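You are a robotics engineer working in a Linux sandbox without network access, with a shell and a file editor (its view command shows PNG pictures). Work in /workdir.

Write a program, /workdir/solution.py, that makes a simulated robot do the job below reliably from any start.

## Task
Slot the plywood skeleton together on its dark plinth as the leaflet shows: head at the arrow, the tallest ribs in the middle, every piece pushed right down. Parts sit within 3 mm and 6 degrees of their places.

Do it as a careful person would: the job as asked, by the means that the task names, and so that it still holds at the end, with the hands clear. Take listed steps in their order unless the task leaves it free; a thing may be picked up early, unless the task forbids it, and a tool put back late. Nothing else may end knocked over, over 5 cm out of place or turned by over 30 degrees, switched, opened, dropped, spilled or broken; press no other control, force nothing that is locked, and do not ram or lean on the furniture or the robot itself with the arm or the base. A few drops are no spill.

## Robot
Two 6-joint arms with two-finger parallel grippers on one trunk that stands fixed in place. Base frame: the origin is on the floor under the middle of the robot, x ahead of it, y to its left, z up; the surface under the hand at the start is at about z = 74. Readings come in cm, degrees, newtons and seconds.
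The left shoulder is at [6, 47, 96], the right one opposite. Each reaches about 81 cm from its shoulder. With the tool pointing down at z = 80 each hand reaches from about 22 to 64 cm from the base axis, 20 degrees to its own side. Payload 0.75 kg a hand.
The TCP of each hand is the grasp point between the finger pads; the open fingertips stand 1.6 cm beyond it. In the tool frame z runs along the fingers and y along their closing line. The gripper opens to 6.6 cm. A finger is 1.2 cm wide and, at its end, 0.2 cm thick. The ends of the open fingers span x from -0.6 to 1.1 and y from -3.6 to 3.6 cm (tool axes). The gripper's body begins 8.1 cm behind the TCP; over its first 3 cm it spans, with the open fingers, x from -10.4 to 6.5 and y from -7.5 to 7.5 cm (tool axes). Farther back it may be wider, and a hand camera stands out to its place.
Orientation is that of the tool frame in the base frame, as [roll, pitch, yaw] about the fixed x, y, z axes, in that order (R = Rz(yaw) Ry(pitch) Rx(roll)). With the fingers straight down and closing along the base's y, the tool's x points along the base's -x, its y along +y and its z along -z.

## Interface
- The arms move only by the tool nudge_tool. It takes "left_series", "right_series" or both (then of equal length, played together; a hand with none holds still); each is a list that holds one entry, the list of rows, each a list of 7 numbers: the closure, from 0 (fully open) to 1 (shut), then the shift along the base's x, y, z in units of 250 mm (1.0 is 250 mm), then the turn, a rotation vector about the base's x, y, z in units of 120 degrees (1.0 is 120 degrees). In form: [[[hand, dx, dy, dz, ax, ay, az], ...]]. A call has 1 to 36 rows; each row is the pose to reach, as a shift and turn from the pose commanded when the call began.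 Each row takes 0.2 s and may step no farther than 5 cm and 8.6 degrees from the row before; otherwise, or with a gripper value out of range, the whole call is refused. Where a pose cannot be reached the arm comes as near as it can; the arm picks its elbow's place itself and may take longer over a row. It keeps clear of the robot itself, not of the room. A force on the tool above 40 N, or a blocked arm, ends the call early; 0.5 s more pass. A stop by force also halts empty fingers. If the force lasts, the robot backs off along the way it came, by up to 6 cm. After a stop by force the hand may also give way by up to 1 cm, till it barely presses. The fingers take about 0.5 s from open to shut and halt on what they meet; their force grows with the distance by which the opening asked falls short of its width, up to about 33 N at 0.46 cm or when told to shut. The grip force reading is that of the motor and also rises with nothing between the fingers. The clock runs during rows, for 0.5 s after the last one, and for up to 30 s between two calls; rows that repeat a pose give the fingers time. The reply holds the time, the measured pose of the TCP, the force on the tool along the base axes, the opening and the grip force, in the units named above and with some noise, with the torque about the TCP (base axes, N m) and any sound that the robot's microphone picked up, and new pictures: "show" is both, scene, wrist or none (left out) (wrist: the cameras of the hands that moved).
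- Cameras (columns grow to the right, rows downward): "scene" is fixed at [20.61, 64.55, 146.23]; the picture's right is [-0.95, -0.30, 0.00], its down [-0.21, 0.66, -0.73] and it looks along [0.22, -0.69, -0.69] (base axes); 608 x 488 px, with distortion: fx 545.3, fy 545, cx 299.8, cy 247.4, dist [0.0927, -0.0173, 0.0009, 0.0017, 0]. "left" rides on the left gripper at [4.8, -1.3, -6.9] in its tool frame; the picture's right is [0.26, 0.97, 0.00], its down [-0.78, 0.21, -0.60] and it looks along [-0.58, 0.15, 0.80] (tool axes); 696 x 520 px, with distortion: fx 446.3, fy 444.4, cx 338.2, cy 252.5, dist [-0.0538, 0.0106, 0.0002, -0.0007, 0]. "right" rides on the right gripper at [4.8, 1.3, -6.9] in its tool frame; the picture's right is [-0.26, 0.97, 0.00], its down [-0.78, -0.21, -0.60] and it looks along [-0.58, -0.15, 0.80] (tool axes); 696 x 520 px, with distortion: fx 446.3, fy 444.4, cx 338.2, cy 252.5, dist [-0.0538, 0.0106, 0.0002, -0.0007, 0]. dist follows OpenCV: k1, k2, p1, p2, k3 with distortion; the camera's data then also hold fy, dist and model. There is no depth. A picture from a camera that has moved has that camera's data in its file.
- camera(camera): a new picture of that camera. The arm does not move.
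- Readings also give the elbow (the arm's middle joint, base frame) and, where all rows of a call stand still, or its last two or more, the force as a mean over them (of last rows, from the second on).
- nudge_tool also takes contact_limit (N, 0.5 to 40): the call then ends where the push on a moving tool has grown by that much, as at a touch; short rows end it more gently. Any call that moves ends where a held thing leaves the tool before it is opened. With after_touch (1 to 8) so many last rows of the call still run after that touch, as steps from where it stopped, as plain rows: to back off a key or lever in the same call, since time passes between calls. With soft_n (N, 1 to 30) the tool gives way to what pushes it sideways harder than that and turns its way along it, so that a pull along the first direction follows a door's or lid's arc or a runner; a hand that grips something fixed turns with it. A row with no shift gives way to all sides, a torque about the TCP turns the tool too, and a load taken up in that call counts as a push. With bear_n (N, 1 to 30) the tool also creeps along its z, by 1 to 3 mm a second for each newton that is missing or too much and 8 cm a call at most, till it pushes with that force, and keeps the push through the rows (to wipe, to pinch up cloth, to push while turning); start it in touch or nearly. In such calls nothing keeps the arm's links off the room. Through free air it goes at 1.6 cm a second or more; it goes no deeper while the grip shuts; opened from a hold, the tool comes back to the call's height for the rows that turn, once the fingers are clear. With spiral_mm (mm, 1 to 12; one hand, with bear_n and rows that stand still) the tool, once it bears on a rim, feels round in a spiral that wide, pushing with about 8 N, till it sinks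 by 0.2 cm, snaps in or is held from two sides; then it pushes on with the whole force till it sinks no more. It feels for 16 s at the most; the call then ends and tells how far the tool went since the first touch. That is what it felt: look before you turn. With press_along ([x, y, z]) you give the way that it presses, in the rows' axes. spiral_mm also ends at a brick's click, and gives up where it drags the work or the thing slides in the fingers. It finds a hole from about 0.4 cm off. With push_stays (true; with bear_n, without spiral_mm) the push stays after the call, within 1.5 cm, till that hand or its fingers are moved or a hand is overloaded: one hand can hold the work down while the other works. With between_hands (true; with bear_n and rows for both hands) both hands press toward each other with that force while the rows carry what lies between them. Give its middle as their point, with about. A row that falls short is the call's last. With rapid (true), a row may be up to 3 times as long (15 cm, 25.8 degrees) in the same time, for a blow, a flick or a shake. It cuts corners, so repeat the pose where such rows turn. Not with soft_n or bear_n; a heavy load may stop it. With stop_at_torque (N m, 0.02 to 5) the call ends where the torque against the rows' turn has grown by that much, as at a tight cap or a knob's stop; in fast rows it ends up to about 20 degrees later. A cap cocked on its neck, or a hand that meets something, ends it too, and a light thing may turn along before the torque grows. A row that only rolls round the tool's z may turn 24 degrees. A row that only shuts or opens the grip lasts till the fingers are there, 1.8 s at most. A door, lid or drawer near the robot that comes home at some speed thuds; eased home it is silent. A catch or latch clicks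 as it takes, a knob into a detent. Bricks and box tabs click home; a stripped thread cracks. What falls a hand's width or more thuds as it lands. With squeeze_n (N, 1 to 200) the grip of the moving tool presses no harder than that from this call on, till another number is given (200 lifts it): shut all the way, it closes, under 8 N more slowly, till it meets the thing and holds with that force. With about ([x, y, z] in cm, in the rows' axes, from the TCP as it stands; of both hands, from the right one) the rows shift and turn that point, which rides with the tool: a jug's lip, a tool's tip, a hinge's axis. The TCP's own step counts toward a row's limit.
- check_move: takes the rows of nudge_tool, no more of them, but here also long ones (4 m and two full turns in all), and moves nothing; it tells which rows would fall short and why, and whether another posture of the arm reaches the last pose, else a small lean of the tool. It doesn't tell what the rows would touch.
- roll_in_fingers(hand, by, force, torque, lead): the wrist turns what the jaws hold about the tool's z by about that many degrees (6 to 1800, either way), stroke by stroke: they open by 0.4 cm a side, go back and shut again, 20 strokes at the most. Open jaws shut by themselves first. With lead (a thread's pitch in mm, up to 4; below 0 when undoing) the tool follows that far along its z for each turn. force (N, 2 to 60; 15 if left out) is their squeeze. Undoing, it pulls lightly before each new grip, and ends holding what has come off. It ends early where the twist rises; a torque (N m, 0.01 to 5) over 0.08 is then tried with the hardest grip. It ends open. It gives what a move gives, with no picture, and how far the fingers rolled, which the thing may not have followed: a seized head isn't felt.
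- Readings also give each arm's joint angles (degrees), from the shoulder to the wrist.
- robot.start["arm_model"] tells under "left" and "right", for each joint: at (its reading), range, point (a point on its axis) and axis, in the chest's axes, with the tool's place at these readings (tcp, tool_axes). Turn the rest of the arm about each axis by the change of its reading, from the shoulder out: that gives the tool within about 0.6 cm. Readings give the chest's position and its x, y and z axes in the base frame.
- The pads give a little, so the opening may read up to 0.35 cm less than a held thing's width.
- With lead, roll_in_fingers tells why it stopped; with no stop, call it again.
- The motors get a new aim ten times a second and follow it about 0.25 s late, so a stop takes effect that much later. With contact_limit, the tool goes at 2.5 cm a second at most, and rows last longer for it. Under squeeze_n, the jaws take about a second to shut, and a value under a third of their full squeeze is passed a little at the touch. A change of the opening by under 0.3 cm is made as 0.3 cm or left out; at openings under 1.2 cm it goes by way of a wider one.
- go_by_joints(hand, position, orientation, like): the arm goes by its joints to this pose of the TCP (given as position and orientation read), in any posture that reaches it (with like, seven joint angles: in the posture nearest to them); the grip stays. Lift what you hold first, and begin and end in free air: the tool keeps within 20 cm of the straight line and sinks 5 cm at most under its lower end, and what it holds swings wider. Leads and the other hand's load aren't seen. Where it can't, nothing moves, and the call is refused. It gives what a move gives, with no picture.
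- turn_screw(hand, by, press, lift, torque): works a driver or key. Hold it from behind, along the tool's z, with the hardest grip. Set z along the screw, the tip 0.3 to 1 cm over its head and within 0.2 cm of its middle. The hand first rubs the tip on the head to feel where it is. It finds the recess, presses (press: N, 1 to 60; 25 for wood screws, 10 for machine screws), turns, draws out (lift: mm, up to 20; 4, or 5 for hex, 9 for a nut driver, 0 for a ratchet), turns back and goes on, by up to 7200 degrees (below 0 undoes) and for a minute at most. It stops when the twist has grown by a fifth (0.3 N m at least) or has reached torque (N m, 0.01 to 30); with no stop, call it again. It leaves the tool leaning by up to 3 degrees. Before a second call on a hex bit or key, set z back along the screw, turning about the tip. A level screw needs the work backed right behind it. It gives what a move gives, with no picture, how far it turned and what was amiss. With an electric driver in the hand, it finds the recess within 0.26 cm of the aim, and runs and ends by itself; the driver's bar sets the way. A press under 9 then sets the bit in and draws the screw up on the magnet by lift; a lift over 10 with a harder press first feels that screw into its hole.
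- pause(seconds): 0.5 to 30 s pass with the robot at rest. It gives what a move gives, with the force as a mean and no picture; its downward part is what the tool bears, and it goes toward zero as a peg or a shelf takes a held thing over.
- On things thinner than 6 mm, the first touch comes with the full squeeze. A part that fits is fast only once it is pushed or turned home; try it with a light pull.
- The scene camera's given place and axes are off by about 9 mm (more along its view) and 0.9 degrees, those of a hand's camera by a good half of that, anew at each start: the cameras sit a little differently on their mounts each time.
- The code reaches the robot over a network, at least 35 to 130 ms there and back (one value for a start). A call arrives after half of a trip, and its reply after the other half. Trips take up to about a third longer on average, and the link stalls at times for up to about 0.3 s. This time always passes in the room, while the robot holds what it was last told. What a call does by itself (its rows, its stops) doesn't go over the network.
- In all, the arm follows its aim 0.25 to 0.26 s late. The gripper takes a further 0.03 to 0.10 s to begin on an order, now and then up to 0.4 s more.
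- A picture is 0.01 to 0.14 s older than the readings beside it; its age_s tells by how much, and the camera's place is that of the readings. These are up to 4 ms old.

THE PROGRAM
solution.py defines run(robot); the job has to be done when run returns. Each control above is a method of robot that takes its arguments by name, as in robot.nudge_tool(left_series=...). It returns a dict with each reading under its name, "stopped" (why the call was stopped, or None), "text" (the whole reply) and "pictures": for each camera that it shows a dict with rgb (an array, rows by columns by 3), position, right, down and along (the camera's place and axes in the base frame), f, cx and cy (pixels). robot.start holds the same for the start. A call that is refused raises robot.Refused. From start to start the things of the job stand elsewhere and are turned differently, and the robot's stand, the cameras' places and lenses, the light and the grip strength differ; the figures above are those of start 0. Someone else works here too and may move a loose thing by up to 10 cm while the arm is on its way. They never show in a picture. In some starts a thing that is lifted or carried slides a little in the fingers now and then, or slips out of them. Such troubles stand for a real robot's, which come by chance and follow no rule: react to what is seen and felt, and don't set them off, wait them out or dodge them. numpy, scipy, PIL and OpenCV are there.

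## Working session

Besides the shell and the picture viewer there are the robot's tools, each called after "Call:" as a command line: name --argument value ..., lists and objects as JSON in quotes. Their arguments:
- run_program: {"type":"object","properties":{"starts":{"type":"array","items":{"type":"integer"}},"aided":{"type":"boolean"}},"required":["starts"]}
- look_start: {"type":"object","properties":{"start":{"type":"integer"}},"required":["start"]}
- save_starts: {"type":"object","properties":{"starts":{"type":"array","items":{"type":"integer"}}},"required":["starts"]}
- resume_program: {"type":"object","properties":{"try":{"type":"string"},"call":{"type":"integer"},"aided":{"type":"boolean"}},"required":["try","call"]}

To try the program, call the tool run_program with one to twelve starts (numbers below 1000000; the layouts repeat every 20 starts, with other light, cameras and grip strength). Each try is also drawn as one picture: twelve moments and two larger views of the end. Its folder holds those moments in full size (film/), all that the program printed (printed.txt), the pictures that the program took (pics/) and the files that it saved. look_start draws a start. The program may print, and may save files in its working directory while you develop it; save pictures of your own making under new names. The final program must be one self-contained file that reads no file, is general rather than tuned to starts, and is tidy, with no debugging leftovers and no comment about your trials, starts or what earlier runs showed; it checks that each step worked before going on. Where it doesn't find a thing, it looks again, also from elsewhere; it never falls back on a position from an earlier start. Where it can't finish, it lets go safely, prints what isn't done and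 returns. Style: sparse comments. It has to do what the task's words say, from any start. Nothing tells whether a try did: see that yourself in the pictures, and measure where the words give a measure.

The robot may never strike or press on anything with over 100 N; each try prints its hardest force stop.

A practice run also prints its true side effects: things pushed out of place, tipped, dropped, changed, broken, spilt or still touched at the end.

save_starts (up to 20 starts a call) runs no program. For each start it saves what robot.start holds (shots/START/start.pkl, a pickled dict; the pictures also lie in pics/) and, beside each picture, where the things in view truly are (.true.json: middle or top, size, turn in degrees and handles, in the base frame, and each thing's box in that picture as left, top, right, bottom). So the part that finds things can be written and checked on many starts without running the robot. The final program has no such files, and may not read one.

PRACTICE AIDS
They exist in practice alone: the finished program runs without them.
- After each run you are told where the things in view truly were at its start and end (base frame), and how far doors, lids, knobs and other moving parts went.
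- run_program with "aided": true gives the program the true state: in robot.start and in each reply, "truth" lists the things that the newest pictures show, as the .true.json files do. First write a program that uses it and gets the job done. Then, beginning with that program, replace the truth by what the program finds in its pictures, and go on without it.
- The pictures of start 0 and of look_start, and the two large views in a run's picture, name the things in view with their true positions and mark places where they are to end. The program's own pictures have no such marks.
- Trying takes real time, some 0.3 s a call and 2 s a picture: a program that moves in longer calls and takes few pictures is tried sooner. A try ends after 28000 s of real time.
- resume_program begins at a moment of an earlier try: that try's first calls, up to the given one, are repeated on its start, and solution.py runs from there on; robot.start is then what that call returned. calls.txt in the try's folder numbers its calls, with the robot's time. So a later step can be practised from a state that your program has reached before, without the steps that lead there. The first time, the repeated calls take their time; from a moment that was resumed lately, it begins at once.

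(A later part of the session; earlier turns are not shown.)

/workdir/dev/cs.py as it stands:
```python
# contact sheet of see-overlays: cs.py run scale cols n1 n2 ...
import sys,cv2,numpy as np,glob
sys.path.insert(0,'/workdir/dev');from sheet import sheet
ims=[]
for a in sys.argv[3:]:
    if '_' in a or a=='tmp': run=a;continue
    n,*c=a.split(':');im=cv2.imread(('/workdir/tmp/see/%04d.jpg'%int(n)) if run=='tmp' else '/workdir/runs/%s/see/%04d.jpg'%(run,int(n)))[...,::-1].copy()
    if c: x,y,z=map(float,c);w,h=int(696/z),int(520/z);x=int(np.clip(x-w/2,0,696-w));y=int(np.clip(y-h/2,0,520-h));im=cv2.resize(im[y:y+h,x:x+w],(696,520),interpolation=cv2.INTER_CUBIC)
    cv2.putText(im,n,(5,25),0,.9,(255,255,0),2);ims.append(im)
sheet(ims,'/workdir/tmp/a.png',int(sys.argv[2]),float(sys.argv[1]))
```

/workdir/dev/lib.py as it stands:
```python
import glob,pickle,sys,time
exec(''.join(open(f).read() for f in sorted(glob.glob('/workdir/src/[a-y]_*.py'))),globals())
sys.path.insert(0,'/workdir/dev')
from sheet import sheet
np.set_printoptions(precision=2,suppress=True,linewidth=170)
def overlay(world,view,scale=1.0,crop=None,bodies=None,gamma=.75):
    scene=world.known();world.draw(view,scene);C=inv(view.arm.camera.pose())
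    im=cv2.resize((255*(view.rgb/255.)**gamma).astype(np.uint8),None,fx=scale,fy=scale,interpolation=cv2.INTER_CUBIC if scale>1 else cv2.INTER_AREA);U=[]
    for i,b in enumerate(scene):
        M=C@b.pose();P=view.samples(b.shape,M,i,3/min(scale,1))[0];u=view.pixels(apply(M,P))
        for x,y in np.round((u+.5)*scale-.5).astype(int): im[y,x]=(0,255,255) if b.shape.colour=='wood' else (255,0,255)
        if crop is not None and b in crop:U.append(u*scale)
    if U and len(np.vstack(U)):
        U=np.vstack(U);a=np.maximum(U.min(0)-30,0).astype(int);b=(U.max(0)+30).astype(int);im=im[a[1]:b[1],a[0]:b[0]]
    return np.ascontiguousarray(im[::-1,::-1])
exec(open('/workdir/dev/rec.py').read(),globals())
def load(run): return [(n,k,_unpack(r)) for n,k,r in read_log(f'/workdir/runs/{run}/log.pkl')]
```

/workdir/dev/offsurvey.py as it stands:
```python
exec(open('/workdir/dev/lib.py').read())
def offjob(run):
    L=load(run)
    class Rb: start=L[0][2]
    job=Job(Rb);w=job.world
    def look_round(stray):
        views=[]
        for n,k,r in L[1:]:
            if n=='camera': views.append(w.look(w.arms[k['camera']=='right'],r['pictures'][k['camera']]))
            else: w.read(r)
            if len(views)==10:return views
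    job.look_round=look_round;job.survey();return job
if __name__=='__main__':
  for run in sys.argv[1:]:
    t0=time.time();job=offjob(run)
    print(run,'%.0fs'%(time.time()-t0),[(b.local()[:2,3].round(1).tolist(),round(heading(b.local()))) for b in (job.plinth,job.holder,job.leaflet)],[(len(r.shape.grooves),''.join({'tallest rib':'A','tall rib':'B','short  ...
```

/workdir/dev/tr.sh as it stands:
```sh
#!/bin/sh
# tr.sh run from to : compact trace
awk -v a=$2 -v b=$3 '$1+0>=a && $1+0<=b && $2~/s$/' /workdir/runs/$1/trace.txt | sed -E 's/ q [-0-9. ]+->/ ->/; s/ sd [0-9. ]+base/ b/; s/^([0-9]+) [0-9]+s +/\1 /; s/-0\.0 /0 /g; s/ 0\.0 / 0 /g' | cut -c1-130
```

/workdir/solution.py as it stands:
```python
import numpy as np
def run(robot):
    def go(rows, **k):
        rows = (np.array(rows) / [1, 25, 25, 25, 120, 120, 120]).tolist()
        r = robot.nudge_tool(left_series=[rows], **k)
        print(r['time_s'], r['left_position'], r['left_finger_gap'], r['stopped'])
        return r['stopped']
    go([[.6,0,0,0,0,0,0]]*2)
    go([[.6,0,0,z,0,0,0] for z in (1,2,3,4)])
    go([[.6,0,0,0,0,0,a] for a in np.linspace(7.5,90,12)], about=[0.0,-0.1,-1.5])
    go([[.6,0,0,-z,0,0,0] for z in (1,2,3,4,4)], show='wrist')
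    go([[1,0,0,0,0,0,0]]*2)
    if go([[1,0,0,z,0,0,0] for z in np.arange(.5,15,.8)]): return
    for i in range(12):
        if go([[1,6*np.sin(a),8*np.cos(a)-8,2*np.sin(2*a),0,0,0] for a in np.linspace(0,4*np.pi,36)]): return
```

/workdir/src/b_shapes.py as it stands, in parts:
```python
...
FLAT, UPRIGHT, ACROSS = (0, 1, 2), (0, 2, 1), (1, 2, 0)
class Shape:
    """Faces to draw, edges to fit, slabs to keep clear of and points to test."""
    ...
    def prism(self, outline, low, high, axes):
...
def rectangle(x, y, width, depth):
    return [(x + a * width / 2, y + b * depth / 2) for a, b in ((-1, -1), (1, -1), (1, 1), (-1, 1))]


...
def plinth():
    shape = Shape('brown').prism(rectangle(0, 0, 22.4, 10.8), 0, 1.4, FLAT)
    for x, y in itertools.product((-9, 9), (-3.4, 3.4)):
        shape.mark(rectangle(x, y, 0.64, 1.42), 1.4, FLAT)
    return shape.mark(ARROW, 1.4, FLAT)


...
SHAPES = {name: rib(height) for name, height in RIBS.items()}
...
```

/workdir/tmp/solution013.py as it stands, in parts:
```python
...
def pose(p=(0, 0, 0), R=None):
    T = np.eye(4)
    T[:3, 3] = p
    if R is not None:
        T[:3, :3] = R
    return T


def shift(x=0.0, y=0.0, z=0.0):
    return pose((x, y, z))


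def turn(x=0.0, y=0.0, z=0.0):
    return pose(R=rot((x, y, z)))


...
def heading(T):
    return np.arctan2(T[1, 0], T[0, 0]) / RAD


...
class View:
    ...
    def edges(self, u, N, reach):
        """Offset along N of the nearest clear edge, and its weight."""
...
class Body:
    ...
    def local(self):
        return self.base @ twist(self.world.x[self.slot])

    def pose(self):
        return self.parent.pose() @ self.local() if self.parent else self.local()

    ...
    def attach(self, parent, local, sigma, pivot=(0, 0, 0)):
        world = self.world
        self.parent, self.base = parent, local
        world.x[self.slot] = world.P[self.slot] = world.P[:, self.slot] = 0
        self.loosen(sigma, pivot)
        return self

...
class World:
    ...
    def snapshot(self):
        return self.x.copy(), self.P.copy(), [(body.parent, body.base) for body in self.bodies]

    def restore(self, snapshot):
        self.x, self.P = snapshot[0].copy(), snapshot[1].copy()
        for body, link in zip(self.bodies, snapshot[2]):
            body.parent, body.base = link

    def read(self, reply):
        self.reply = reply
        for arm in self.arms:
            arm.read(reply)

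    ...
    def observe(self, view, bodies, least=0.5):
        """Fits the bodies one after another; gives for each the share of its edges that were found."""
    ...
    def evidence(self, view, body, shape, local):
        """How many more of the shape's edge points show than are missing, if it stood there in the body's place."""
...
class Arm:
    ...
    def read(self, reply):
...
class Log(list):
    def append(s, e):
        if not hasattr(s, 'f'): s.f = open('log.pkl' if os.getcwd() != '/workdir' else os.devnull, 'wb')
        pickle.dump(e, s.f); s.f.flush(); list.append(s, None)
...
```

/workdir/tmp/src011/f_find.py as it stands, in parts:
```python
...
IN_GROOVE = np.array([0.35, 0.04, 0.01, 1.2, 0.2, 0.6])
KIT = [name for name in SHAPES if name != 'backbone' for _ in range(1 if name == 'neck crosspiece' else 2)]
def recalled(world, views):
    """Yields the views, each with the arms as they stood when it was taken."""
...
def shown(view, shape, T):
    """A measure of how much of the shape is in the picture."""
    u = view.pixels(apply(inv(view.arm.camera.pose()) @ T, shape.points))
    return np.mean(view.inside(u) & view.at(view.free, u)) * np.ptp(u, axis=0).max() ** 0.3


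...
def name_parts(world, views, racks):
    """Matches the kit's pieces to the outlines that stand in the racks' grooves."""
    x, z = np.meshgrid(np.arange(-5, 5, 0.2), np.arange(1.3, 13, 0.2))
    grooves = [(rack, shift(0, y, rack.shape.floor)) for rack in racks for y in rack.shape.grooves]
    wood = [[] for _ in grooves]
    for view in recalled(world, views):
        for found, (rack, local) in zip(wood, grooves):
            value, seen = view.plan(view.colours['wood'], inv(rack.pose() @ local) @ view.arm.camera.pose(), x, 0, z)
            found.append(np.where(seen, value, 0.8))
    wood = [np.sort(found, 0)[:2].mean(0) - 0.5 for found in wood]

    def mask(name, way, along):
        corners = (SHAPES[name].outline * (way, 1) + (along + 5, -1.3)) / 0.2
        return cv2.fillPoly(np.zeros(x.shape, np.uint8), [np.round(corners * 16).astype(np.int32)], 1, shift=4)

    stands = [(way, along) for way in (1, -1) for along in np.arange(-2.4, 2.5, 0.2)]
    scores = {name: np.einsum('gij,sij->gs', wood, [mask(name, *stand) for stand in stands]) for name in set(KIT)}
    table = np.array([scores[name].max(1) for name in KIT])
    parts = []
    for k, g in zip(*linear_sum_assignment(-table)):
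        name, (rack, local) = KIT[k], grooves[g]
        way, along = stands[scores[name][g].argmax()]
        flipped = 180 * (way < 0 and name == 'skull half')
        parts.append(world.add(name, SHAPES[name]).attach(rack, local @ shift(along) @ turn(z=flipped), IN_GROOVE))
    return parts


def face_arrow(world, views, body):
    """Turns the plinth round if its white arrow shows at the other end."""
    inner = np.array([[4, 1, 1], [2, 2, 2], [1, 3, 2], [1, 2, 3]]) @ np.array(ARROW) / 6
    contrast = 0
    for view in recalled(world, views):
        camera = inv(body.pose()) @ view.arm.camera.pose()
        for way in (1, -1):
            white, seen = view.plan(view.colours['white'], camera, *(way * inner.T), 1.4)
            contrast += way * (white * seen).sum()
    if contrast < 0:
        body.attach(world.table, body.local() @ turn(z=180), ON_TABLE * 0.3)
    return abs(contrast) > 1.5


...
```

Call:
resume_program --try "013_start4" --call 224

```text
start 4: the program ran to its end; ended at 344 s after 7 calls; force stops 0; side effects: dn rib2 is still touched; picture: runs/016_start4/film.png
truly, at the start (base frame, cm): dark plinth middle [48.8, 11.8, 74.7], turned -94.0 degrees; pair of legs middle [34.0, 19.0, 78.0], turned -92.0 degrees; pair of legs middle [33.5, 2.7, 78.0], turned -87.0 degrees; backbone middle [58.8, 7.8, 77.0], turned -90.0 degrees; shortest rib middle [34.6, 36.9, 78.0], turned -92.0 degrees; short rib middle [34.3, -11.7, 78.9], turned -87.0 degrees; tall rib middle [34.2, 26.1, 79.8], turned -92.0 degrees; tallest rib middle [34.9, 44.1, 80.7], turned -92.0 degrees; tallest rib middle [33.9, -4.5, 80.7], turned -87.0 degrees; tall rib middle [34.6, -15.3, 79.8], turned -87.0 degrees; short rib middle [34.4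, 29.7, 78.9], turned -92.0 degrees; shortest rib middle [34.1, 22.6, 78.0], turned -92.0 degrees; tail bone middle [34.8, 40.5, 76.5], turned -92.0 degrees; tail bone middle [34.1, -8.1, 76.5], turned -87.0 degrees; neck crosspiece middle [33.7, -0.9, 75.9], turned -87.0 degrees; skull half middle [34.4, 33.3, 76.3], turned -2.0 degrees
truly, at the end (base frame, cm): dark plinth middle [48.8, 11.8, 74.7], turned -94.0 degrees; pair of legs middle [49.5, 20.8, 78.0], turned -94.0 degrees; pair of legs middle [48.1, 2.8, 78.0], turned -94.0 degrees; backbone middle [48.7, 10.6, 80.8], turned -94.0 degrees; shortest rib middle [34.6, 36.9, 78.0], turned -92.0 degrees; tall rib middle [38.4, 15.3, 93.8], turned -81.0 degrees; tallest rib middle [48.9, 12.8, 84.2], turned -94.0 degrees; tallest rib middle [48.8, 10.8, 84.2], turned -94.0 degrees; tall rib middle [34.6, -15.3, 79.8], turned -87.0 degrees; short rib middle [34.4, 29.7, 78.9], turned -92.0 degrees; shortest rib middle [34.1, 22.5, 78.0], turned -92.0 degrees; tail bone middle [34.8, 40.5, 76.5], turned -92.0 degrees; skull half middle [34.4, 33.3, 76.3], turned -2.0 degrees; skull half middle [34.7, -18.9, 76.3], turned 3.0 degrees; short slotted holder middle [34.1, -8.1, 74.7], turned -87.0 degrees; grooved holder middle [58.9, 9.0, 75.2], turned -90.0 degrees
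328.9 [34.29, 26.08, 85.34] 2.63 None
330.3 [34.06, 26.13, 88.55] 2.63 None
333.3 [34.26, 25.98, 89.54] 2.63 None
334.9 [34.49, 25.73, 85.95] 2.63 None
336.2 [34.45, 25.79, 85.89] 0.5 None
340.6 [34.42, 25.9, 99.39] 0.49 None
343.6 [38.54, 15.14, 99.98] 0.49 stopped in row 13 (left hand): the arm was blocked (hand on the other arm); the commanded pose is now the measured one
```

```bash
cd /workdir && sed -i 's/8\*np.cos(a)-8/7-7*np.cos(a)/' solution.py && cp solution.py tmp/t_face.py && python - <<'E'
s=open('/workdir/solution.py').read().split('\n')
open('/workdir/tmp/t_edge.py','w').write('\n'.join(s[:7]+s[12:]))
E
cat tmp/t_edge.py | tail -5
```

```text
        print(r['time_s'], r['left_position'], r['left_finger_gap'], r['stopped'])
        return r['stopped']
    if go([[1,0,0,z,0,0,0] for z in np.arange(.5,15,.8)]): return
    for i in range(12):
        if go([[1,6*np.sin(a),7-7*np.cos(a),2*np.sin(2*a),0,0,0] for a in np.linspace(0,4*np.pi,36)]): return
```

Call:
resume_program --try "013_start4" --call 224

```text
start 4: the program ran to its end; ended at 377 s after 11 calls; force stops 0; side effects: dn rib2 on the floor; picture: runs/017_start4/film.png
truly, at the start (base frame, cm): dark plinth middle [48.8, 11.8, 74.7], turned -94.0 degrees; pair of legs middle [34.0, 19.0, 78.0], turned -92.0 degrees; pair of legs middle [33.5, 2.7, 78.0], turned -87.0 degrees; backbone middle [58.8, 7.8, 77.0], turned -90.0 degrees; shortest rib middle [34.6, 36.9, 78.0], turned -92.0 degrees; short rib middle [34.3, -11.7, 78.9], turned -87.0 degrees; tall rib middle [34.2, 26.1, 79.8], turned -92.0 degrees; tallest rib middle [34.9, 44.1, 80.7], turned -92.0 degrees; tallest rib middle [33.9, -4.5, 80.7], turned -87.0 degrees; tall rib middle [34.6,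 -15.3, 79.8], turned -87.0 degrees; short rib middle [34.4, 29.7, 78.9], turned -92.0 degrees; shortest rib middle [34.1, 22.6, 78.0], turned -92.0 degrees; tail bone middle [34.8, 40.5, 76.5], turned -92.0 degrees; tail bone middle [34.1, -8.1, 76.5], turned -87.0 degrees; neck crosspiece middle [33.7, -0.9, 75.9], turned -87.0 degrees; skull half middle [34.4, 33.3, 76.3], turned -2.0 degrees
truly, at the end (base frame, cm): dark plinth middle [48.8, 11.8, 74.7], turned -94.0 degrees; pair of legs middle [49.5, 20.8, 78.0], turned -94.0 degrees; pair of legs middle [48.1, 2.8, 78.0], turned -94.0 degrees; backbone middle [48.7, 10.6, 80.8], turned -94.0 degrees; shortest rib middle [34.6, 36.9, 78.0], turned -92.0 degrees; tall rib middle [38.5, 22.7, 2.2], turned -100.0 degrees; tallest rib middle [48.9, 12.8, 84.2], turned -94.0 degrees; tallest rib middle [48.8, 10.8, 84.2], turned -94.0 degrees; tall rib middle [34.6, -15.3, 79.8], turned -87.0 degrees; short rib middle [34.4, 29.7, 78.9], turned -92.0 degrees; shortest rib middle [34.1, 22.5, 78.0], turned -92.0 degrees; skull half middle [34.4, 33.3, 76.3], turned -2.0 degrees; skull half middle [34.7, -18.9, 76.3], turned 3.0 degrees; short slotted holder middle [34.1, -8.1, 74.7], turned -87.0 degrees; long slotted holder middle [34.4, 31.5, 74.7], turned -92.0 degrees; grooved holder middle [58.9, 9.0, 75.2], turned -90.0 degrees
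328.9 [34.29, 26.08, 85.34] 2.63 None
330.3 [34.06, 26.13, 88.55] 2.63 None
333.3 [34.26, 25.98, 89.54] 2.63 None
334.9 [34.49, 25.73, 85.95] 2.63 None
336.2 [34.45, 25.79, 85.89] 0.5 None
340.6 [34.42, 25.9, 99.39] 0.49 None
348.4 [34.09, 25.84, 100.41] 0.49 None
356.2 [34.14, 25.89, 100.67] 0.49 None
364.0 [33.99, 25.86, 100.58] 0.49 None
371.9 [34.31, 25.85, 100.58] 0.49 None
376.6 [32.13, 26.58, 99.19] 0.0 stopped in row 18 (left hand): the held thing left the tool; the commanded pose is now the measured one
```

View /workdir/runs/017_start4/film.png

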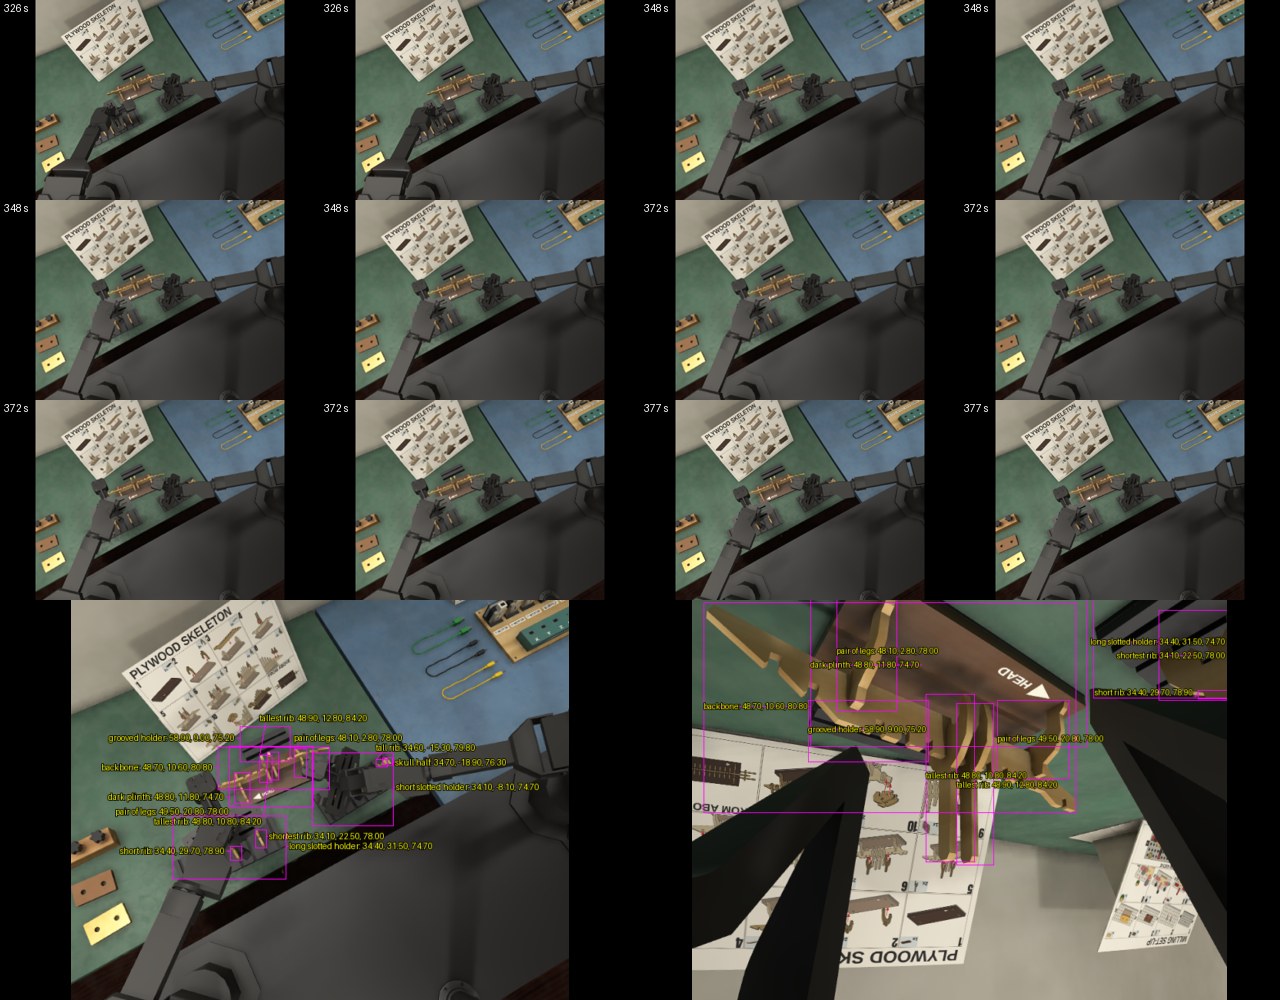

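```bash
cd /workdir && python - <<'E'
s=open('/workdir/tmp/t_face.py').read()
s=s.replace("robot.nudge_tool(left_series=[rows], **k)","robot.nudge_tool(left_series=[rows], **dict(k, show='both'))")
s=s.replace("r['left_finger_gap'], r['stopped'])","r['left_finger_gap'], r['stopped'], [(np.round(np.array(t['centre'])-r['left_position'],1).tolist(), t['yaw']) for t in r.get('truth', []) if t['name']=='tall rib' and t['centre'][1]>5])")
s=s.replace("for a in np.linspace(0,4*np.pi,36)]","for a in np.linspace(0,2*np.pi,18)]").replace('range(12)','range(24)')
open('/workdir/solution.py','w').write(s)
E
```

```text
(no output)
```

Call:
resume_program --try "013_start4" --call 224 --aided true

```text
start 4: the program ran to its end; ended at 443 s after 30 calls; force stops 0; side effects: dn rib2 is still touched; picture: runs/018_start4/film.png
truly, at the start (base frame, cm): dark plinth middle [48.8, 11.8, 74.7], turned -94.0 degrees; pair of legs middle [34.0, 19.0, 78.0], turned -92.0 degrees; pair of legs middle [33.5, 2.7, 78.0], turned -87.0 degrees; backbone middle [58.8, 7.8, 77.0], turned -90.0 degrees; shortest rib middle [34.6, 36.9, 78.0], turned -92.0 degrees; short rib middle [34.3, -11.7, 78.9], turned -87.0 degrees; tall rib middle [34.2, 26.1, 79.8], turned -92.0 degrees; tallest rib middle [34.9, 44.1, 80.7], turned -92.0 degrees; tallest rib middle [33.9, -4.5, 80.7], turned -87.0 degrees; tall rib middle [34.6, -15.3, 79.8], turned -87.0 degrees; short rib middle [34.4, 29.7, 78.9], turned -92.0 degrees; shortest rib middle [34.1, 22.6, 78.0], turned -92.0 degrees; tail bone middle [34.8, 40.5, 76.5], turned -92.0 degrees; tail bone middle [34.1, -8.1, 76.5], turned -87.0 degrees; neck crosspiece middle [33.7, -0.9, 75.9], turned -87.0 degrees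; skull half middle [34.4, 33.3, 76.3], turned -2.0 degrees
truly, at the end (base frame, cm): dark plinth middle [48.8, 11.8, 74.7], turned -94.0 degrees; pair of legs middle [49.5, 20.8, 78.0], turned -94.0 degrees; pair of legs middle [48.1, 2.8, 78.0], turned -94.0 degrees; backbone middle [48.7, 10.6, 80.8], turned -94.0 degrees; shortest rib middle [34.6, 36.9, 78.0], turned -92.0 degrees; tall rib middle [34.0, 25.5, 93.6], turned -92.0 degrees; tallest rib middle [48.9, 12.8, 84.2], turned -94.0 degrees; tallest rib middle [48.8, 10.8, 84.2], turned -94.0 degrees; tall rib middle [34.6, -15.3, 79.8], turned -87.0 degrees; short rib middle [34.4, 29.7, 78.9], turned -92.0 degrees; shortest rib middle [34.1, 22.5, 78.0], turned -92.0 degrees; tail bone middle [34.8, 40.5, 76.5], turned -92.0 degrees; skull half middle [34.4, 33.3, 76.3], turned -2.0 degrees; skull half middle [34.7, -18.9, 76.3], turned 3.0 degrees; short slotted holder middle [34.1, -8.1, 74.7], turned -87.0 degrees; long slotted holder middle [34.4, 31.5, 74.7], turned -92.0 degrees
328.9 [34.29, 26.08, 85.34] 2.63 None [([0.0, 0.1, -5.5], -92.0)]
330.3 [34.14, 26.2, 88.58] 2.63 None [([0.2, 0.0, -8.8], -92.0)]
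333.6 [34.27, 25.96, 89.58] 2.63 None [([0.0, 0.2, -9.8], -92.0)]
335.2 [34.43, 25.79, 86.02] 2.63 None [([-0.1, 0.4, -6.2], -92.0)]
336.4 [34.41, 25.8, 85.93] 0.5 None [([-0.1, 0.1, -6.1], -92.0)]
340.9 [34.45, 25.91, 99.42] 0.49 None [([-0.2, 0.1, -6.1], -91.0)]
345.1 [34.14, 25.82, 100.57] 0.49 None [([-0.0, -0.0, -6.2], -91.0)]
349.4 [34.14, 25.77, 100.38] 0.49 None [([-0.0, 0.0, -6.2], -91.0)]
353.6 [34.18, 25.89, 100.59] 0.49 None [([-0.1, 0.0, -6.2], -91.0)]
357.9 [33.99, 25.83, 100.7] 0.49 None [([-0.1, -0.0, -6.2], -91.0)]
362.1 [34.15, 25.99, 100.34] 0.49 None [([-0.0, 0.0, -6.1], -91.0)]
366.4 [34.23, 25.85, 100.69] 0.49 None [([-0.0, -0.1, -6.2], -91.0)]
370.7 [34.1, 25.81, 100.44] 0.49 None [([-0.1, -0.0, -6.1], -91.0)]
374.9 [34.23, 25.88, 100.54] 0.49 None [([-0.1, 0.0, -6.1], -91.0)]
379.1 [34.23, 25.86, 100.39] 0.49 None [([-0.1, -0.1, -6.2], -91.0)]
383.4 [34.23, 25.87, 100.4] 0.49 None [([-0.1, 0.0, -6.1], -91.0)]
387.6 [34.24, 25.72, 100.41] 0.49 None [([-0.1, -0.0, -6.2], -91.0)]
391.9 [34.12, 26.04, 100.61] 0.49 None [([-0.1, -0.0, -6.1], -91.0)]
396.2 [34.11, 25.8, 100.66] 0.49 None [([-0.1, 0.0, -6.2], -91.0)]
400.5 [34.16, 25.84, 100.5] 0.49 None [([-0.1, -0.0, -6.1], -91.0)]
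404.7 [34.14, 25.73, 100.53] 0.49 None [([-0.1, -0.0, -6.6], -92.0)]
408.9 [34.26, 25.97, 100.61] 0.49 None [([-0.2, -0.1, -6.6], -92.0)]
413.2 [34.3, 25.98, 100.57] 0.49 None [([-0.2, -0.1, -6.6], -92.0)]
417.4 [34.25, 25.78, 100.51] 0.5 None [([-0.1, -0.2, -6.9], -92.0)]
421.7 [34.18, 25.85, 100.66] 0.5 None [([-0.2, -0.2, -6.9], -92.0)]
425.9 [34.22, 25.81, 100.64] 0.49 None [([-0.2, -0.2, -6.8], -92.0)]
430.1 [34.15, 25.88, 100.53] 0.49 None [([-0.1, -0.2, -6.9], -92.0)]
434.4 [34.2, 25.74, 100.6] 0.49 None [([-0.2, -0.1, -6.9], -92.0)]
438.6 [34.14, 25.8, 100.43] 0.49 None [([-0.2, -0.2, -6.9], -92.0)]
442.9 [34.22, 25.71, 100.49] 0.49 None [([-0.2, -0.2, -6.9], -92.0)]
```

```bash
cd /workdir && cat dev/slides.py; python - <<'E'
s=open('/workdir/solution.py').read().split('\n')
open('/workdir/solution.py','w').write('\n'.join(s[:7]+s[12:]).replace("print(r['time_s'], r['left_position'],","print(r['time_s'],"))
E
dev/tr.sh 013_start4 0 300 | grep -E "PICK|see" | cut -c1-75 | awk '/PICK/{print;n=0;next} /err/{n++; if(n<=4||0)print}' | head -40
```

```text
import sys,re,glob,numpy as np
def vec(s): return np.array([float(x) for x in s.replace('|',' ').split()[:6]])
for pat in sys.argv[1:]:
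  for f in sorted(glob.glob(f'/workdir/runs/{pat}/trace.txt')):
    out=[];last=None;n=0
    for l in open(f):
        if 'PICK' in l: what=' '.join(l.split()[3:-1]);last=None;n+=1;k=0
        if '->' in l and ' mv' in l: last=vec(l.split('->')[1])
        elif ' see ' in l and ' err ' in l and last is not None:
            v=vec(l.split(' err ')[1].split(' s')[0]);d=v-last;k+=1
            if (abs(d[:3]).max()>(5 if k<=2 else 2.5) or abs(d[3:]).max()>3.5) and last[2]>(12 if 'legs' in what else 25): out.append(f'#{n} {what} @{l.split()[0]} k{k} {np.round(d,0).astype(int)}')
            last=v
    print(f.split('/')[-2],n,'; '.join(out))
22 PICK pair of legs Lf(0,4)t0 c0.1
32 see l 97 err -0.2 -2.1 23.9 |-9.7 0.5 -0.3 b 48.94 11.94 -93.8
33 see r 99 err -0.3 -2.1 23.8 |-9.8 0.4 -0.3 b 48.92 11.96 -93.9
35 see l 98 err 0.6 -2.5 14.0 |-9.9 -0.2 0 b 48.92 11.97 -93.9
36 see r 99 err 0.8 -2.6 13.6 |-9.9 -0.2 0.1 b 48.92 11.97 -93.9
49 PICK pair of legs Lf(0,4)t20 c0.5
61 see l 9-8 err 1.2 0.2 23.3 |-9.8 0.1 0 b 48.84 11.99 -94.0
62 see r 999 err 1.0 0.3 23.4 |-9.7 0 -0.1 b 48.92 12.05 -93.9
64 see l 9-7 err -1.3 -2.7 13.9 |-9.8 0 0.1 b 48.92 12.06 -94.0
65 see r 999 err -1.3 -2.9 13.4 |-9.7 -0.1 0.1 b 48.93 12.06 -94.0
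123 PICK backbone Lf(-2,2)t30 c1.3
137 see l 9-87 err -0.7 -1.4 40.0 |-0.7 0.3 -0.4 b 48.97 11.98 -93.7
138 see r 9998 err 0 -1.7 39.6 |-0.5 0.2 -0.4 b 48.92 12.00 -93.8
140 see l 9-97 err 0.6 -0.1 29.8 |-0.2 -0.1 0 b 48.91 11.99 -93.8
141 see r 8998 err 0.7 -0.4 29.3 |0.0 -0.1 0 b 48.94 11.99 -93.9
156 PICK tallest rib Le(0,11)t15 c0.3
168 see l 9--98 err -2.6 0.4 39.8 |0.2 0.5 -1.0 b 48.97 12.00 -93.8
169 see r 88999 err -2.3 0.6 39.2 |0.5 0.5 -1.1 b 48.99 12.14 -93.8
171 see l 9--98 err 1.0 2.3 32.2 |0.2 0.1 0.3 b 48.98 12.12 -93.8
172 see r 88999 err 1.3 2.1 32.0 |0.2 0 0.2 b 48.96 12.14 -93.8
188 PICK tallest rib Le(0,11)t15 c0.4
200 see l 9-8-97 err 0.1 1.2 47.0 |0.1 0.1 -0.5 b 48.99 12.13 -93.8
201 see r 978999 err 0.1 0.8 47.0 |-0.1 0.1 -0.8 b 49.01 12.21 -93.8
203 see l 9-8-98 err 1.3 0.1 33.0 |0.1 -0.1 0.5 b 49.00 12.20 -93.8
204 see r 789999 err 1.4 -0.4 32.3 |0.0 -0.2 0.5 b 48.98 12.22 -93.8
217 PICK tall rib Le(0,9)t10 c0.3
```

Call:
resume_program --try "013_start4" --call 224 --aided true

```text
start 4: the program ran to its end; ended at 433 s after 25 calls; force stops 0; side effects: dn rib2 is still touched; picture: runs/019_start4/film.png
truly, at the start (base frame, cm): dark plinth middle [48.8, 11.8, 74.7], turned -94.0 degrees; pair of legs middle [34.0, 19.0, 78.0], turned -92.0 degrees; pair of legs middle [33.5, 2.7, 78.0], turned -87.0 degrees; backbone middle [58.8, 7.8, 77.0], turned -90.0 degrees; shortest rib middle [34.6, 36.9, 78.0], turned -92.0 degrees; short rib middle [34.3, -11.7, 78.9], turned -87.0 degrees; tall rib middle [34.2, 26.1, 79.8], turned -92.0 degrees; tallest rib middle [34.9, 44.1, 80.7], turned -92.0 degrees; tallest rib middle [33.9, -4.5, 80.7], turned -87.0 degrees; tall rib middle [34.6, -15.3, 79.8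], turned -87.0 degrees; short rib middle [34.4, 29.7, 78.9], turned -92.0 degrees; shortest rib middle [34.1, 22.6, 78.0], turned -92.0 degrees; tail bone middle [34.8, 40.5, 76.5], turned -92.0 degrees; tail bone middle [34.1, -8.1, 76.5], turned -87.0 degrees; neck crosspiece middle [33.7, -0.9, 75.9], turned -87.0 degrees; skull half middle [34.4, 33.3, 76.3], turned -2.0 degrees
truly, at the end (base frame, cm): dark plinth middle [48.8, 11.8, 74.7], turned -94.0 degrees; pair of legs middle [49.5, 20.8, 78.0], turned -94.0 degrees; pair of legs middle [48.1, 2.8, 78.0], turned -94.0 degrees; backbone middle [48.7, 10.6, 80.8], turned -94.0 degrees; shortest rib middle [34.6, 36.9, 78.0], turned -92.0 degrees; short rib middle [34.3, -11.7, 78.9], turned -87.0 degrees; tall rib middle [34.3, 25.8, 95.2], turned -92.0 degrees; tallest rib middle [48.9, 12.8, 84.2], turned -94.0 degrees; tallest rib middle [48.8, 10.8, 84.2], turned -94.0 degrees; tall rib middle [34.6, -15.3, 79.8], turned -87.0 degrees; short rib middle [34.4, 29.7, 78.9], turned -92.0 degrees; shortest rib middle [34.1, 22.5, 78.0], turned -92.0 degrees; tail bone middle [34.8, 40.5, 76.5], turned -92.0 degrees; tail bone middle [34.1, -8.1, 76.5], turned -87.0 degrees; neck crosspiece middle [33.7, -0.9, 75.9], turned -87.0 degrees; skull half middle [34.4, 33.3, 76.3], turned -2.0 degrees
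331.7 1.24 None [([0.0, -0.1, -5.5], -92.0)]
335.9 1.24 None [([0.1, -0.1, -5.6], -92.0)]
340.2 1.24 None [([0.1, -0.1, -5.6], -92.0)]
344.4 1.24 None [([0.1, -0.2, -5.6], -92.0)]
348.6 1.24 None [([0.1, -0.1, -5.6], -92.0)]
352.9 1.24 None [([0.1, -0.2, -5.5], -92.0)]
357.1 1.24 None [([0.1, -0.2, -5.6], -92.0)]
361.4 1.24 None [([0.1, -0.1, -5.6], -92.0)]
365.6 1.24 None [([0.1, -0.2, -5.6], -92.0)]
369.8 1.24 None [([0.1, -0.1, -5.6], -92.0)]
374.1 1.24 None [([0.1, -0.1, -5.6], -92.0)]
378.3 1.24 None [([0.0, -0.1, -5.6], -92.0)]
382.6 1.24 None [([0.1, -0.1, -5.5], -92.0)]
386.8 1.24 None [([0.1, -0.1, -5.6], -92.0)]
391.0 1.24 None [([0.1, -0.1, -5.6], -92.0)]
395.2 1.24 None [([0.1, -0.1, -5.5], -92.0)]
399.5 1.24 None [([0.1, -0.0, -5.6], -92.0)]
403.7 1.24 None [([0.1, -0.1, -5.6], -92.0)]
407.9 1.24 None [([0.1, -0.1, -5.6], -92.0)]
412.2 1.24 None [([0.1, -0.1, -5.5], -92.0)]
416.4 1.24 None [([0.1, -0.1, -5.6], -92.0)]
420.6 1.24 None [([0.0, -0.1, -5.6], -92.0)]
424.9 1.24 None [([0.0, -0.1, -5.6], -92.0)]
429.1 1.24 None [([0.1, -0.0, -5.6], -92.0)]
433.4 1.24 None [([0.1, -0.1, -5.5], -92.0)]
```

```bash
cd /workdir && python dev/slides.py '01[0-3]_*' | cut -c1-260; grep -l "left the tool" runs/0*/printed.txt runs/0*/trace.txt
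```

```text
010_start14 11 #10 shortest rib Le(0,6)t20 @356 k1 [-1  3 -5  0  2  0]; #10 shortest rib Le(0,6)t20 @360 k4 [ 0 -1  5  0  0  0]
010_start3 12 
010_start9 1 
011_start0 18 #5 tallest rib Le(0,11)t45 @211 k7 [-1  4  1  5  1  0]; #14 tail bone Rf(0,3)t5 @514 k8 [ 1  1 -4 -2 -2  0]; #15 neck crosspiece Le(0,1)t30 @542 k1 [-2  3 -6  0  0 -2]; #16 skull half Lf(-1,2)t5 @570 k1 [-1 -6 -3  0  0  2]
011_start14 19 
011_start3 7 
011_start5 18 #3 backbone Lf(-4,2)t30 @95 k1 [ 0 -1 -4  0  4  0]; #5 tallest rib Le(0,11)t30 @150 k1 [ 0  0 -5  0  0  1]; #10 shortest rib Lf(-2,4)t35 @306 k1 [-1  1 -4  1  6  0]
011_start7 11 #4 tallest rib Le(0,11)t10 @123 k1 [-1 -1 -7  0  0  0]
011_start9 15 
013_start1 5 
013_start10 7 #1 pair of legs Rf(0,4)t0 @47 k7 [1 2 3 0 0 0]
013_start11 9 #2 pair of legs Rf(0,4)t20 @74 k6 [-2  0  3  0  0  0]; #2 pair of legs Rf(0,4)t20 @104 k19 [1 3 4 1 0 0]; #3 backbone Lf(-6,2)t50 @134 k1 [-1 -1 -6  0  3  0]; #4 tallest rib Re(0,11)t15 @188 k9 [ 3  1  5  0 -2  0]; #5 tallest rib Le(0,11)t55 @220
013_start12 18 #12 tail bone Rf(0,3)t0 @366 k11 [ 2  5  6 -1  0 -1]; #16 skull half Lf(-1,2)t5 @503 k1 [-7 -1 -1 -1  0  0]; #16 skull half Lf(-1,2)t5 @504 k2 [ 6 -1  0  0  0  0]; #16 skull half Lf(-1,2)t5 @506 k3 [-6  0  0  0  0  0]; #16 skull half Lf(-1,2)t5 
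013_start13 17 #3 backbone Lf(-2,2)t25 @96 k1 [-3 -2 -4 -1  4  0]; #4 tallest rib Le(0,11)t20 @149 k9 [ 3 -1  3  0 -1  0]; #7 tall rib Re(0,9)t35 @262 k9 [1 1 4 0 0 0]
013_start2 7 
013_start3 15 #2 pair of legs Rf(0,4)t5 @76 k7 [1 2 3 2 0 0]; #10 shortest rib Lf(2,4)t25 @373 k13 [-1  3 -6  0  0  0]; #10 shortest rib Lf(2,4)t25 @387 k17 [ 0  4 -3  0  0  0]; #10 shortest rib Lf(2,4)t25 @399 k22 [0 2 3 0 0 1]; #10 shortest rib Lf(2,4)t25 @4
013_start4 7 #2 pair of legs Lf(0,4)t20 @108 k21 [ 0 -3  3 -2  0  0]
013_start6 7 #1 pair of legs Rf(0,4)t5 @44 k7 [1 2 4 2 0 0]; #2 pair of legs Lf(0,4)t20 @83 k6 [ 2 -2  4  0  0 -1]; #5 tallest rib Le(0,11)t40 @180 k1 [-2  3 -1  1  0  4]; #5 tallest rib Le(0,11)t40 @201 k9 [ 2 -3  5  0  0  0]
013_start8 5 
runs/006_start14/printed.txt
runs/010_start14/printed.txt
runs/010_start3/printed.txt
runs/013_start4/printed.txt
runs/015_start4/printed.txt
runs/017_start4/printed.txt
runs/010_start14/trace.txt
runs/010_start3/trace.txt
runs/013_start4/trace.txt
```

```bash
cd /workdir
python dev/cs.py 0.9 2 013_start6 44:348:330:2 013_start11 74:348:300:2; python dev/cs.py 0.9 2 013_start6 44 013_start11 74; grep -E "^(44|74) " runs/013_start{6,11}/trace.txt | cut -c1-120
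```

```text
runs/013_start6/trace.txt:44 103s  see r 98 err 2.4 2.3 19.3 |0.8 -0.4 -0.7 sd 0.4 0.1 0.3 base 48.54 -4.48 -85.0
runs/013_start6/trace.txt:74 146s  see r 888 err 1.9 1.6 19.9 |-10.1 -0.2 -0.2 sd 0.1 0.1 0.1 base 48.48 -4.40 -84.8
runs/013_start11/trace.txt:44 89s   mv6 lag 0.5 0.3 0.2 q -0.0 0.0 -0.1 0.1 -0.0 -0.6 -> 0.4 -0.5 0.0 |0.1 0.0 0.5
runs/013_start11/trace.txt:74 133s  see r 9-8 err 2.9 0.1 17.4 |10.7 -0.4 0.1 sd 0.3 0.1 0.3 base 48.88 -12.17 -82.4
```

View /workdir/tmp/a.png

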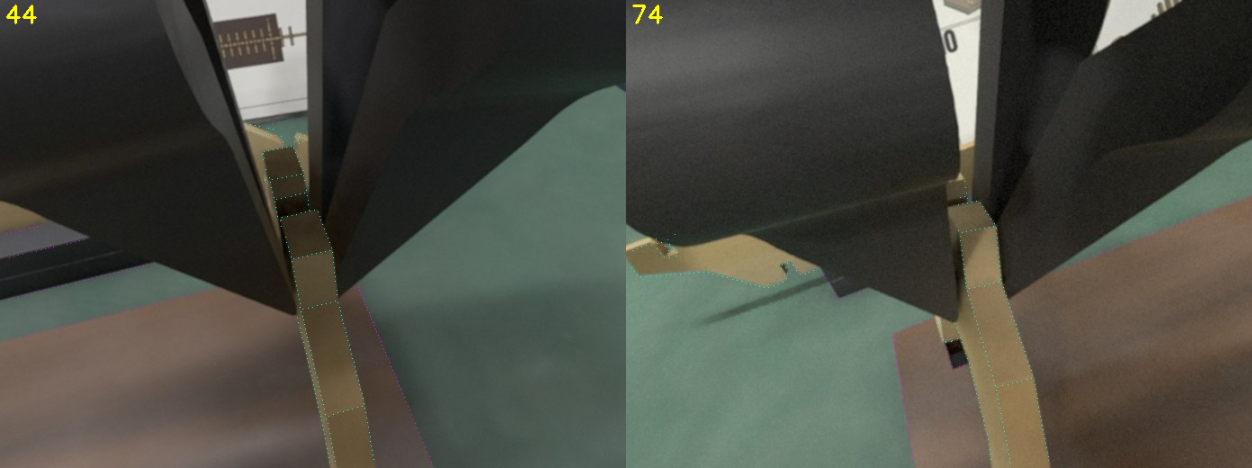

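```bash
cd /workdir && grep -E " see l" runs/013_start6/trace.txt | sed -n '1,12p' | cut -c1-100; python dev/cs.py 0.9 2 013_start6 45 013_start10 $(grep " see l" runs/013_start10/trace.txt | sed -n 2p | cut -d' ' -f1)
```

```text
33 81s  see l 99 err 0.4 -0.9 22.6 |9.2 0.3 -0.3 sd 0.1 0.1 0.1 base 48.54 -4.43 -85.0
36 83s  see l 99 err -0.3 3.4 14.0 |10.1 -0.0 -0.1 sd 0.1 0.1 0.1 base 48.55 -4.45 -84.9
38 85s  see l 98 err -0.8 -1.6 9.7 |10.0 0.1 -0.3 sd 0.1 0.5 0.1 base 48.54 -4.44 -84.9
40 88s  see l 98 err 0.5 -1.8 8.8 |-1.5 0.0 -0.7 sd 0.1 0.4 0.2 base 48.55 -4.43 -85.0
45 103s  see l 99 err 2.4 2.2 19.1 |0.9 -0.5 -0.7 sd 0.3 0.1 0.2 base 48.53 -4.43 -85.0
48 106s  see l 99 err -0.8 4.2 17.5 |10.3 -0.3 -0.0 sd 0.3 0.1 0.2 base 48.53 -4.43 -85.0
54 112s  see l 99 err -0.2 -0.3 7.6 |11.1 -0.1 0.3 sd 0.7 0.3 0.3 base 48.53 -4.41 -85.0
56 114s  see l 98 err -0.8 0.1 -0.0 |0.1 0.4 0.0 sd 0.7 0.3 0.3 base 48.53 -4.42 -85.0
60 119s  see l 98 err -0.0 0.0 -0.4 |0.5 0.2 0.0 sd 0.6 0.2 0.3 base 48.54 -4.41 -85.0
62 122s  see l 6-989---9
73 146s  see l 9-7 err 0.6 1.5 20.6 |-10.1 -0.1 -0.4 sd 0.4 0.2 0.4 base 48.54 -4.44 -84.8
76 148s  see l 9-8 err -2.6 -1.4 11.2 |-9.7 0.1 -0.1 sd 0.2 0.1 0.2 base 48.48 -4.39 -84.9
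```

View /workdir/tmp/a.png

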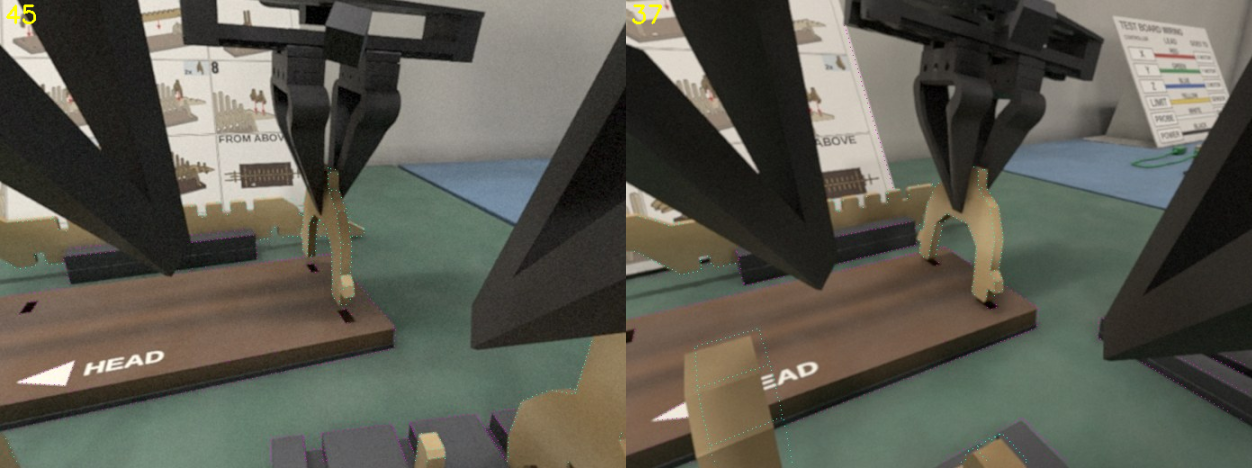

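```bash
cd /workdir && python - <<'E'
import re
p='src/b_shapes.py';s=open(p).read()
s=s.replace("""    shape = Shape('brown').prism(rectangle(0, 0, 22.4, 10.8), 0, 1.4, FLAT)
""","""    outline = rectangle(0, 0, 22.4, 10.8)
    shape = Shape('brown').prism(outline, 0, 0.5, FLAT).prism(outline, 0.5, 1.4, FLAT)
""")
open(p,'w').write(s)

p='src/f_find.py';s=open(p).read()
a=s.index("    table = np.array([scores[name].max(1) for name in KIT])");b=s.index("def face_arrow")
s=s[:a]+'''    parts = [world.add(name, SHAPES[name]) for name in KIT]

    def stand(part, g, s):
        (rack, local), (way, along) = grooves[g], stands[s]
        return part.attach(rack, local @ shift(along) @ turn(z=180 * (way < 0)), IN_GROOVE)

    table = np.array([scores[name].max(1) for name in KIT])
    tenants = dict(zip(*linear_sum_assignment(-table.T)))
    for g, k in tenants.items():
        stand(parts[k], g, scores[KIT[k]][g].argmax())
    for view in recalled(world, views):
        world.observe(view, parts)

    # The outlines overlap, so the likelier names are then weighed by their edges.
    before, votes, ways = world.snapshot(), np.full(table.shape, -999.0), {}
    for g, k in tenants.items():
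        part, T = parts[k], parts[k].pose()
        ranks = [shown(view, part.shape, T) for view in recalled(world, views)]
        best = [views[i] for i in np.argsort(ranks)[::-1][:4]]
        for name in {KIT[k], *(name for name in scores if scores[name][g].max() > table[:, g].max() - 60)}:
            part.shape = SHAPES[name]
            halves = np.arange(len(stands)).reshape(2, -1)[:1 + (name == 'skull half')]
            for s in (half[scores[name][g, half].argmax()] for half in halves):
                stand(part, g, s)
                vote = 0
                for view in recalled(world, best):
                    world.observe(view, [part], 0.4)
                    vote += world.evidence(view, part, part.shape, np.eye(4))
                ways[name, g] = max(ways.get((name, g), (-999, 0)), (vote, s))
                votes[np.array(KIT) == name, g] = ways[name, g][0]
                world.restore(before)
        part.shape = SHAPES[part.name]
    world.dbg=votes,table,tenants
    for g, k in zip(*linear_sum_assignment(-votes.T)):
        stand(parts[k], g, ways[KIT[k], g][1])
    return parts


'''+s[b:]
open(p,'w').write(s)
E
cat > tmp/d2.py <<'E'
import sys;runs=sys.argv[1:];__name__='x'
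exec(open('dev/offsurvey.py').read())
AB=lambda n:{'tallest rib':'A','tall rib':'B','short rib':'C','shortest rib':'D'}.get(n,n[0])
for run in runs:
    t0=time.time();job=offjob(run);w=job.world;votes,table,ten=w.dbg
    names=sorted(''.join(AB(p.name)+('' if p.name[:2]!='sk' else '+-'[int((job.plinth.pose()[:3,1]@p.pose()[:3,0])<0)]) for p in sorted((p for p in job.parts if p.parent is r),key=lambda p:abs(p.pose()[1,3]-job.plinth.pose()[1,3]))) for r in job.racks)
    r,c=linear_sum_assignment(-votes.T);base=votes.T[r,c].sum();m=[]
    for g,k in zip(r,c):
        V=votes.copy();V[np.array(KIT)==KIT[k],g]=-999;a,b=linear_sum_assignment(-V.T);m.append(base-V.T[a,b].sum())
    print(run,'%.0fs'%(time.time()-t0),names,'tried',sum(len({KIT[k] for k in np.flatnonzero(votes[:,g]>-999)}) for g in r),'margin',np.sort(m)[:4].astype(int),'least',np.sort(votes.T[r,c])[:3].astype(int),flush=True)
E
(python tmp/d2.py 013_start1 013_start12 013_start3 013_start2 013_start4 > tmp/o1.txt 2>&1 &  python tmp/d2.py 013_start6 013_start8 013_start10 013_start11 013_start13 > tmp/o2.txt 2>&1; wait); cat tmp/o1.txt tmp/o2.txt
```

```text
013_start1 59s ['pDBCs+DtA', 'pnAtCBs+'] tried 46 margin [47 47 65 65] least [62 75 93]
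Traceback (most recent call last):
  File "/workdir/tmp/d2.py", line 5, in <module>
    t0=time.time();job=offjob(run);w=job.world;votes,table,ten=w.dbg
                       ~~~~~~^^^^^
  File "<string>", line 12, in offjob
  File "<string>", line 1434, in survey
x.Trouble: the plinth was not found
013_start6 59s ['pDBCs-DtA', 'pnAtCBs+'] tried 43 margin [28 28 40 40] least [37 43 90]
013_start8 40s ['pDBCs+DtA', 'pnAtCBs+'] tried 45 margin [105 105 106 113] least [64 73 85]
013_start10 32s ['DpBCs+DtA', 'pnAtCBs+'] tried 43 margin [ 72  72  72 104] least [36 80 92]
013_start11 28s ['pDBCs+DtA', 'pnAtCBs+'] tried 46 margin [ 75  75  83 109] least [53 67 77]
013_start13 33s ['pDBCs+DtA', 'pnAtCBs+'] tried 43 margin [55 55 68 68] least [34 39 40]
```

```bash
cd /workdir && cat > tmp/d3.py <<'E'
import sys;__name__='x'
exec(open('dev/offsurvey.py').read())
_o=World.observe
def observe(w,view,bodies,least=.5):
    s=_o(w,view,bodies,least)
    print(view.arm.side[0],view.reply['time_s'],least,[None if v is None else round(float(v),2) for v in s.values()],bodies[0].local()[:2,3],round(heading(bodies[0].local())),end=' | ');return s
World.observe=observe
_t=World.track
try: offjob('013_start12')
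except Trouble as e: print(e)
E
python tmp/d3.py | cut -c1-1500; grep -o "dark plinth[^;]*" runs/013_start12/printed.txt | head -1; grep -m1 "err" runs/013_start12/trace.txt
```

```text
l 21.5 0.5 [0.58] [42.57 -0.66] -84 | l 21.5 0.5 [0.9] [41.61  0.79] 97 | r 43.4 0.88 [0.0] [41.61  0.79] 97 | l 21.5 0.88 [0.9] [41.6  0.8] 97 | l 6.7 0.88 [0.0] [41.6  0.8] 97 | r 40.1 0.88 [0.0] [41.6  0.8] 97 | l 9.7 0.88 [0.0] [41.6  0.8] 97 | l 18.1 0.88 [0.9] [41.62  0.73] 97 | r 31.7 0.88 [0.0] [41.62  0.73] 97 | r 28.6 0.88 [0.0] [41.62  0.73] 97 | r 34.6 0.88 [0.0] [41.62  0.73] 97 | l 12.6 0.88 [0.0] [41.62  0.73] 97 | r 43.4 0.88 [0.0] [41.62  0.73] 97 | l 6.7 0.88 [0.0] [41.62  0.73] 97 | r 40.1 0.88 [0.0] [41.62  0.73] 97 | l 9.7 0.88 [0.0] [41.62  0.73] 97 | r 31.7 0.88 [0.0] [41.62  0.73] 97 | r 28.6 0.88 [0.0] [41.62  0.73] 97 | r 34.6 0.88 [0.0] [41.62  0.73] 97 | l 12.6 0.88 [0.0] [41.62  0.73] 97 | r 43.4 0.7 [0.0] [41.62  0.73] 97 | l 6.7 0.7 [0.74] [41.59  0.85] 97 | r 40.1 0.7 [0.0] [41.59  0.85] 97 | l 9.7 0.7 [0.0] [41.59  0.85] 97 | r 31.7 0.7 [0.0] [41.59  0.85] 97 | r 28.6 0.7 [0.86] [41.21  0.59] 96 | r 34.6 0.7 [0.76] [42.04  1.11] 98 | l 12.6 0.7 [0.0] [42.04  1.11] 98 | r 43.4 0.5 [0.74] [45.34  2.5 ] -88 | r 43.4 0.5 [0.71] [45.34  2.5 ] 91 | l 18.1 0.5 [0.7] [42.49 -0.56] -83 | l 18.1 0.5 [0.72] [42.49 -0.55] 97 | r 40.1 0.5 [0.74] [46.34 -1.51] -88 | r 40.1 0.5 [0.65] [46.87  1.22] 91 | the plinth was not found
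32 79s  see r 99 err 1.3 -0.0 22.9 |9.0 0.3 -0.5 sd 0.6 0.2 0.7 base 41.96 0.91 -82.7
```

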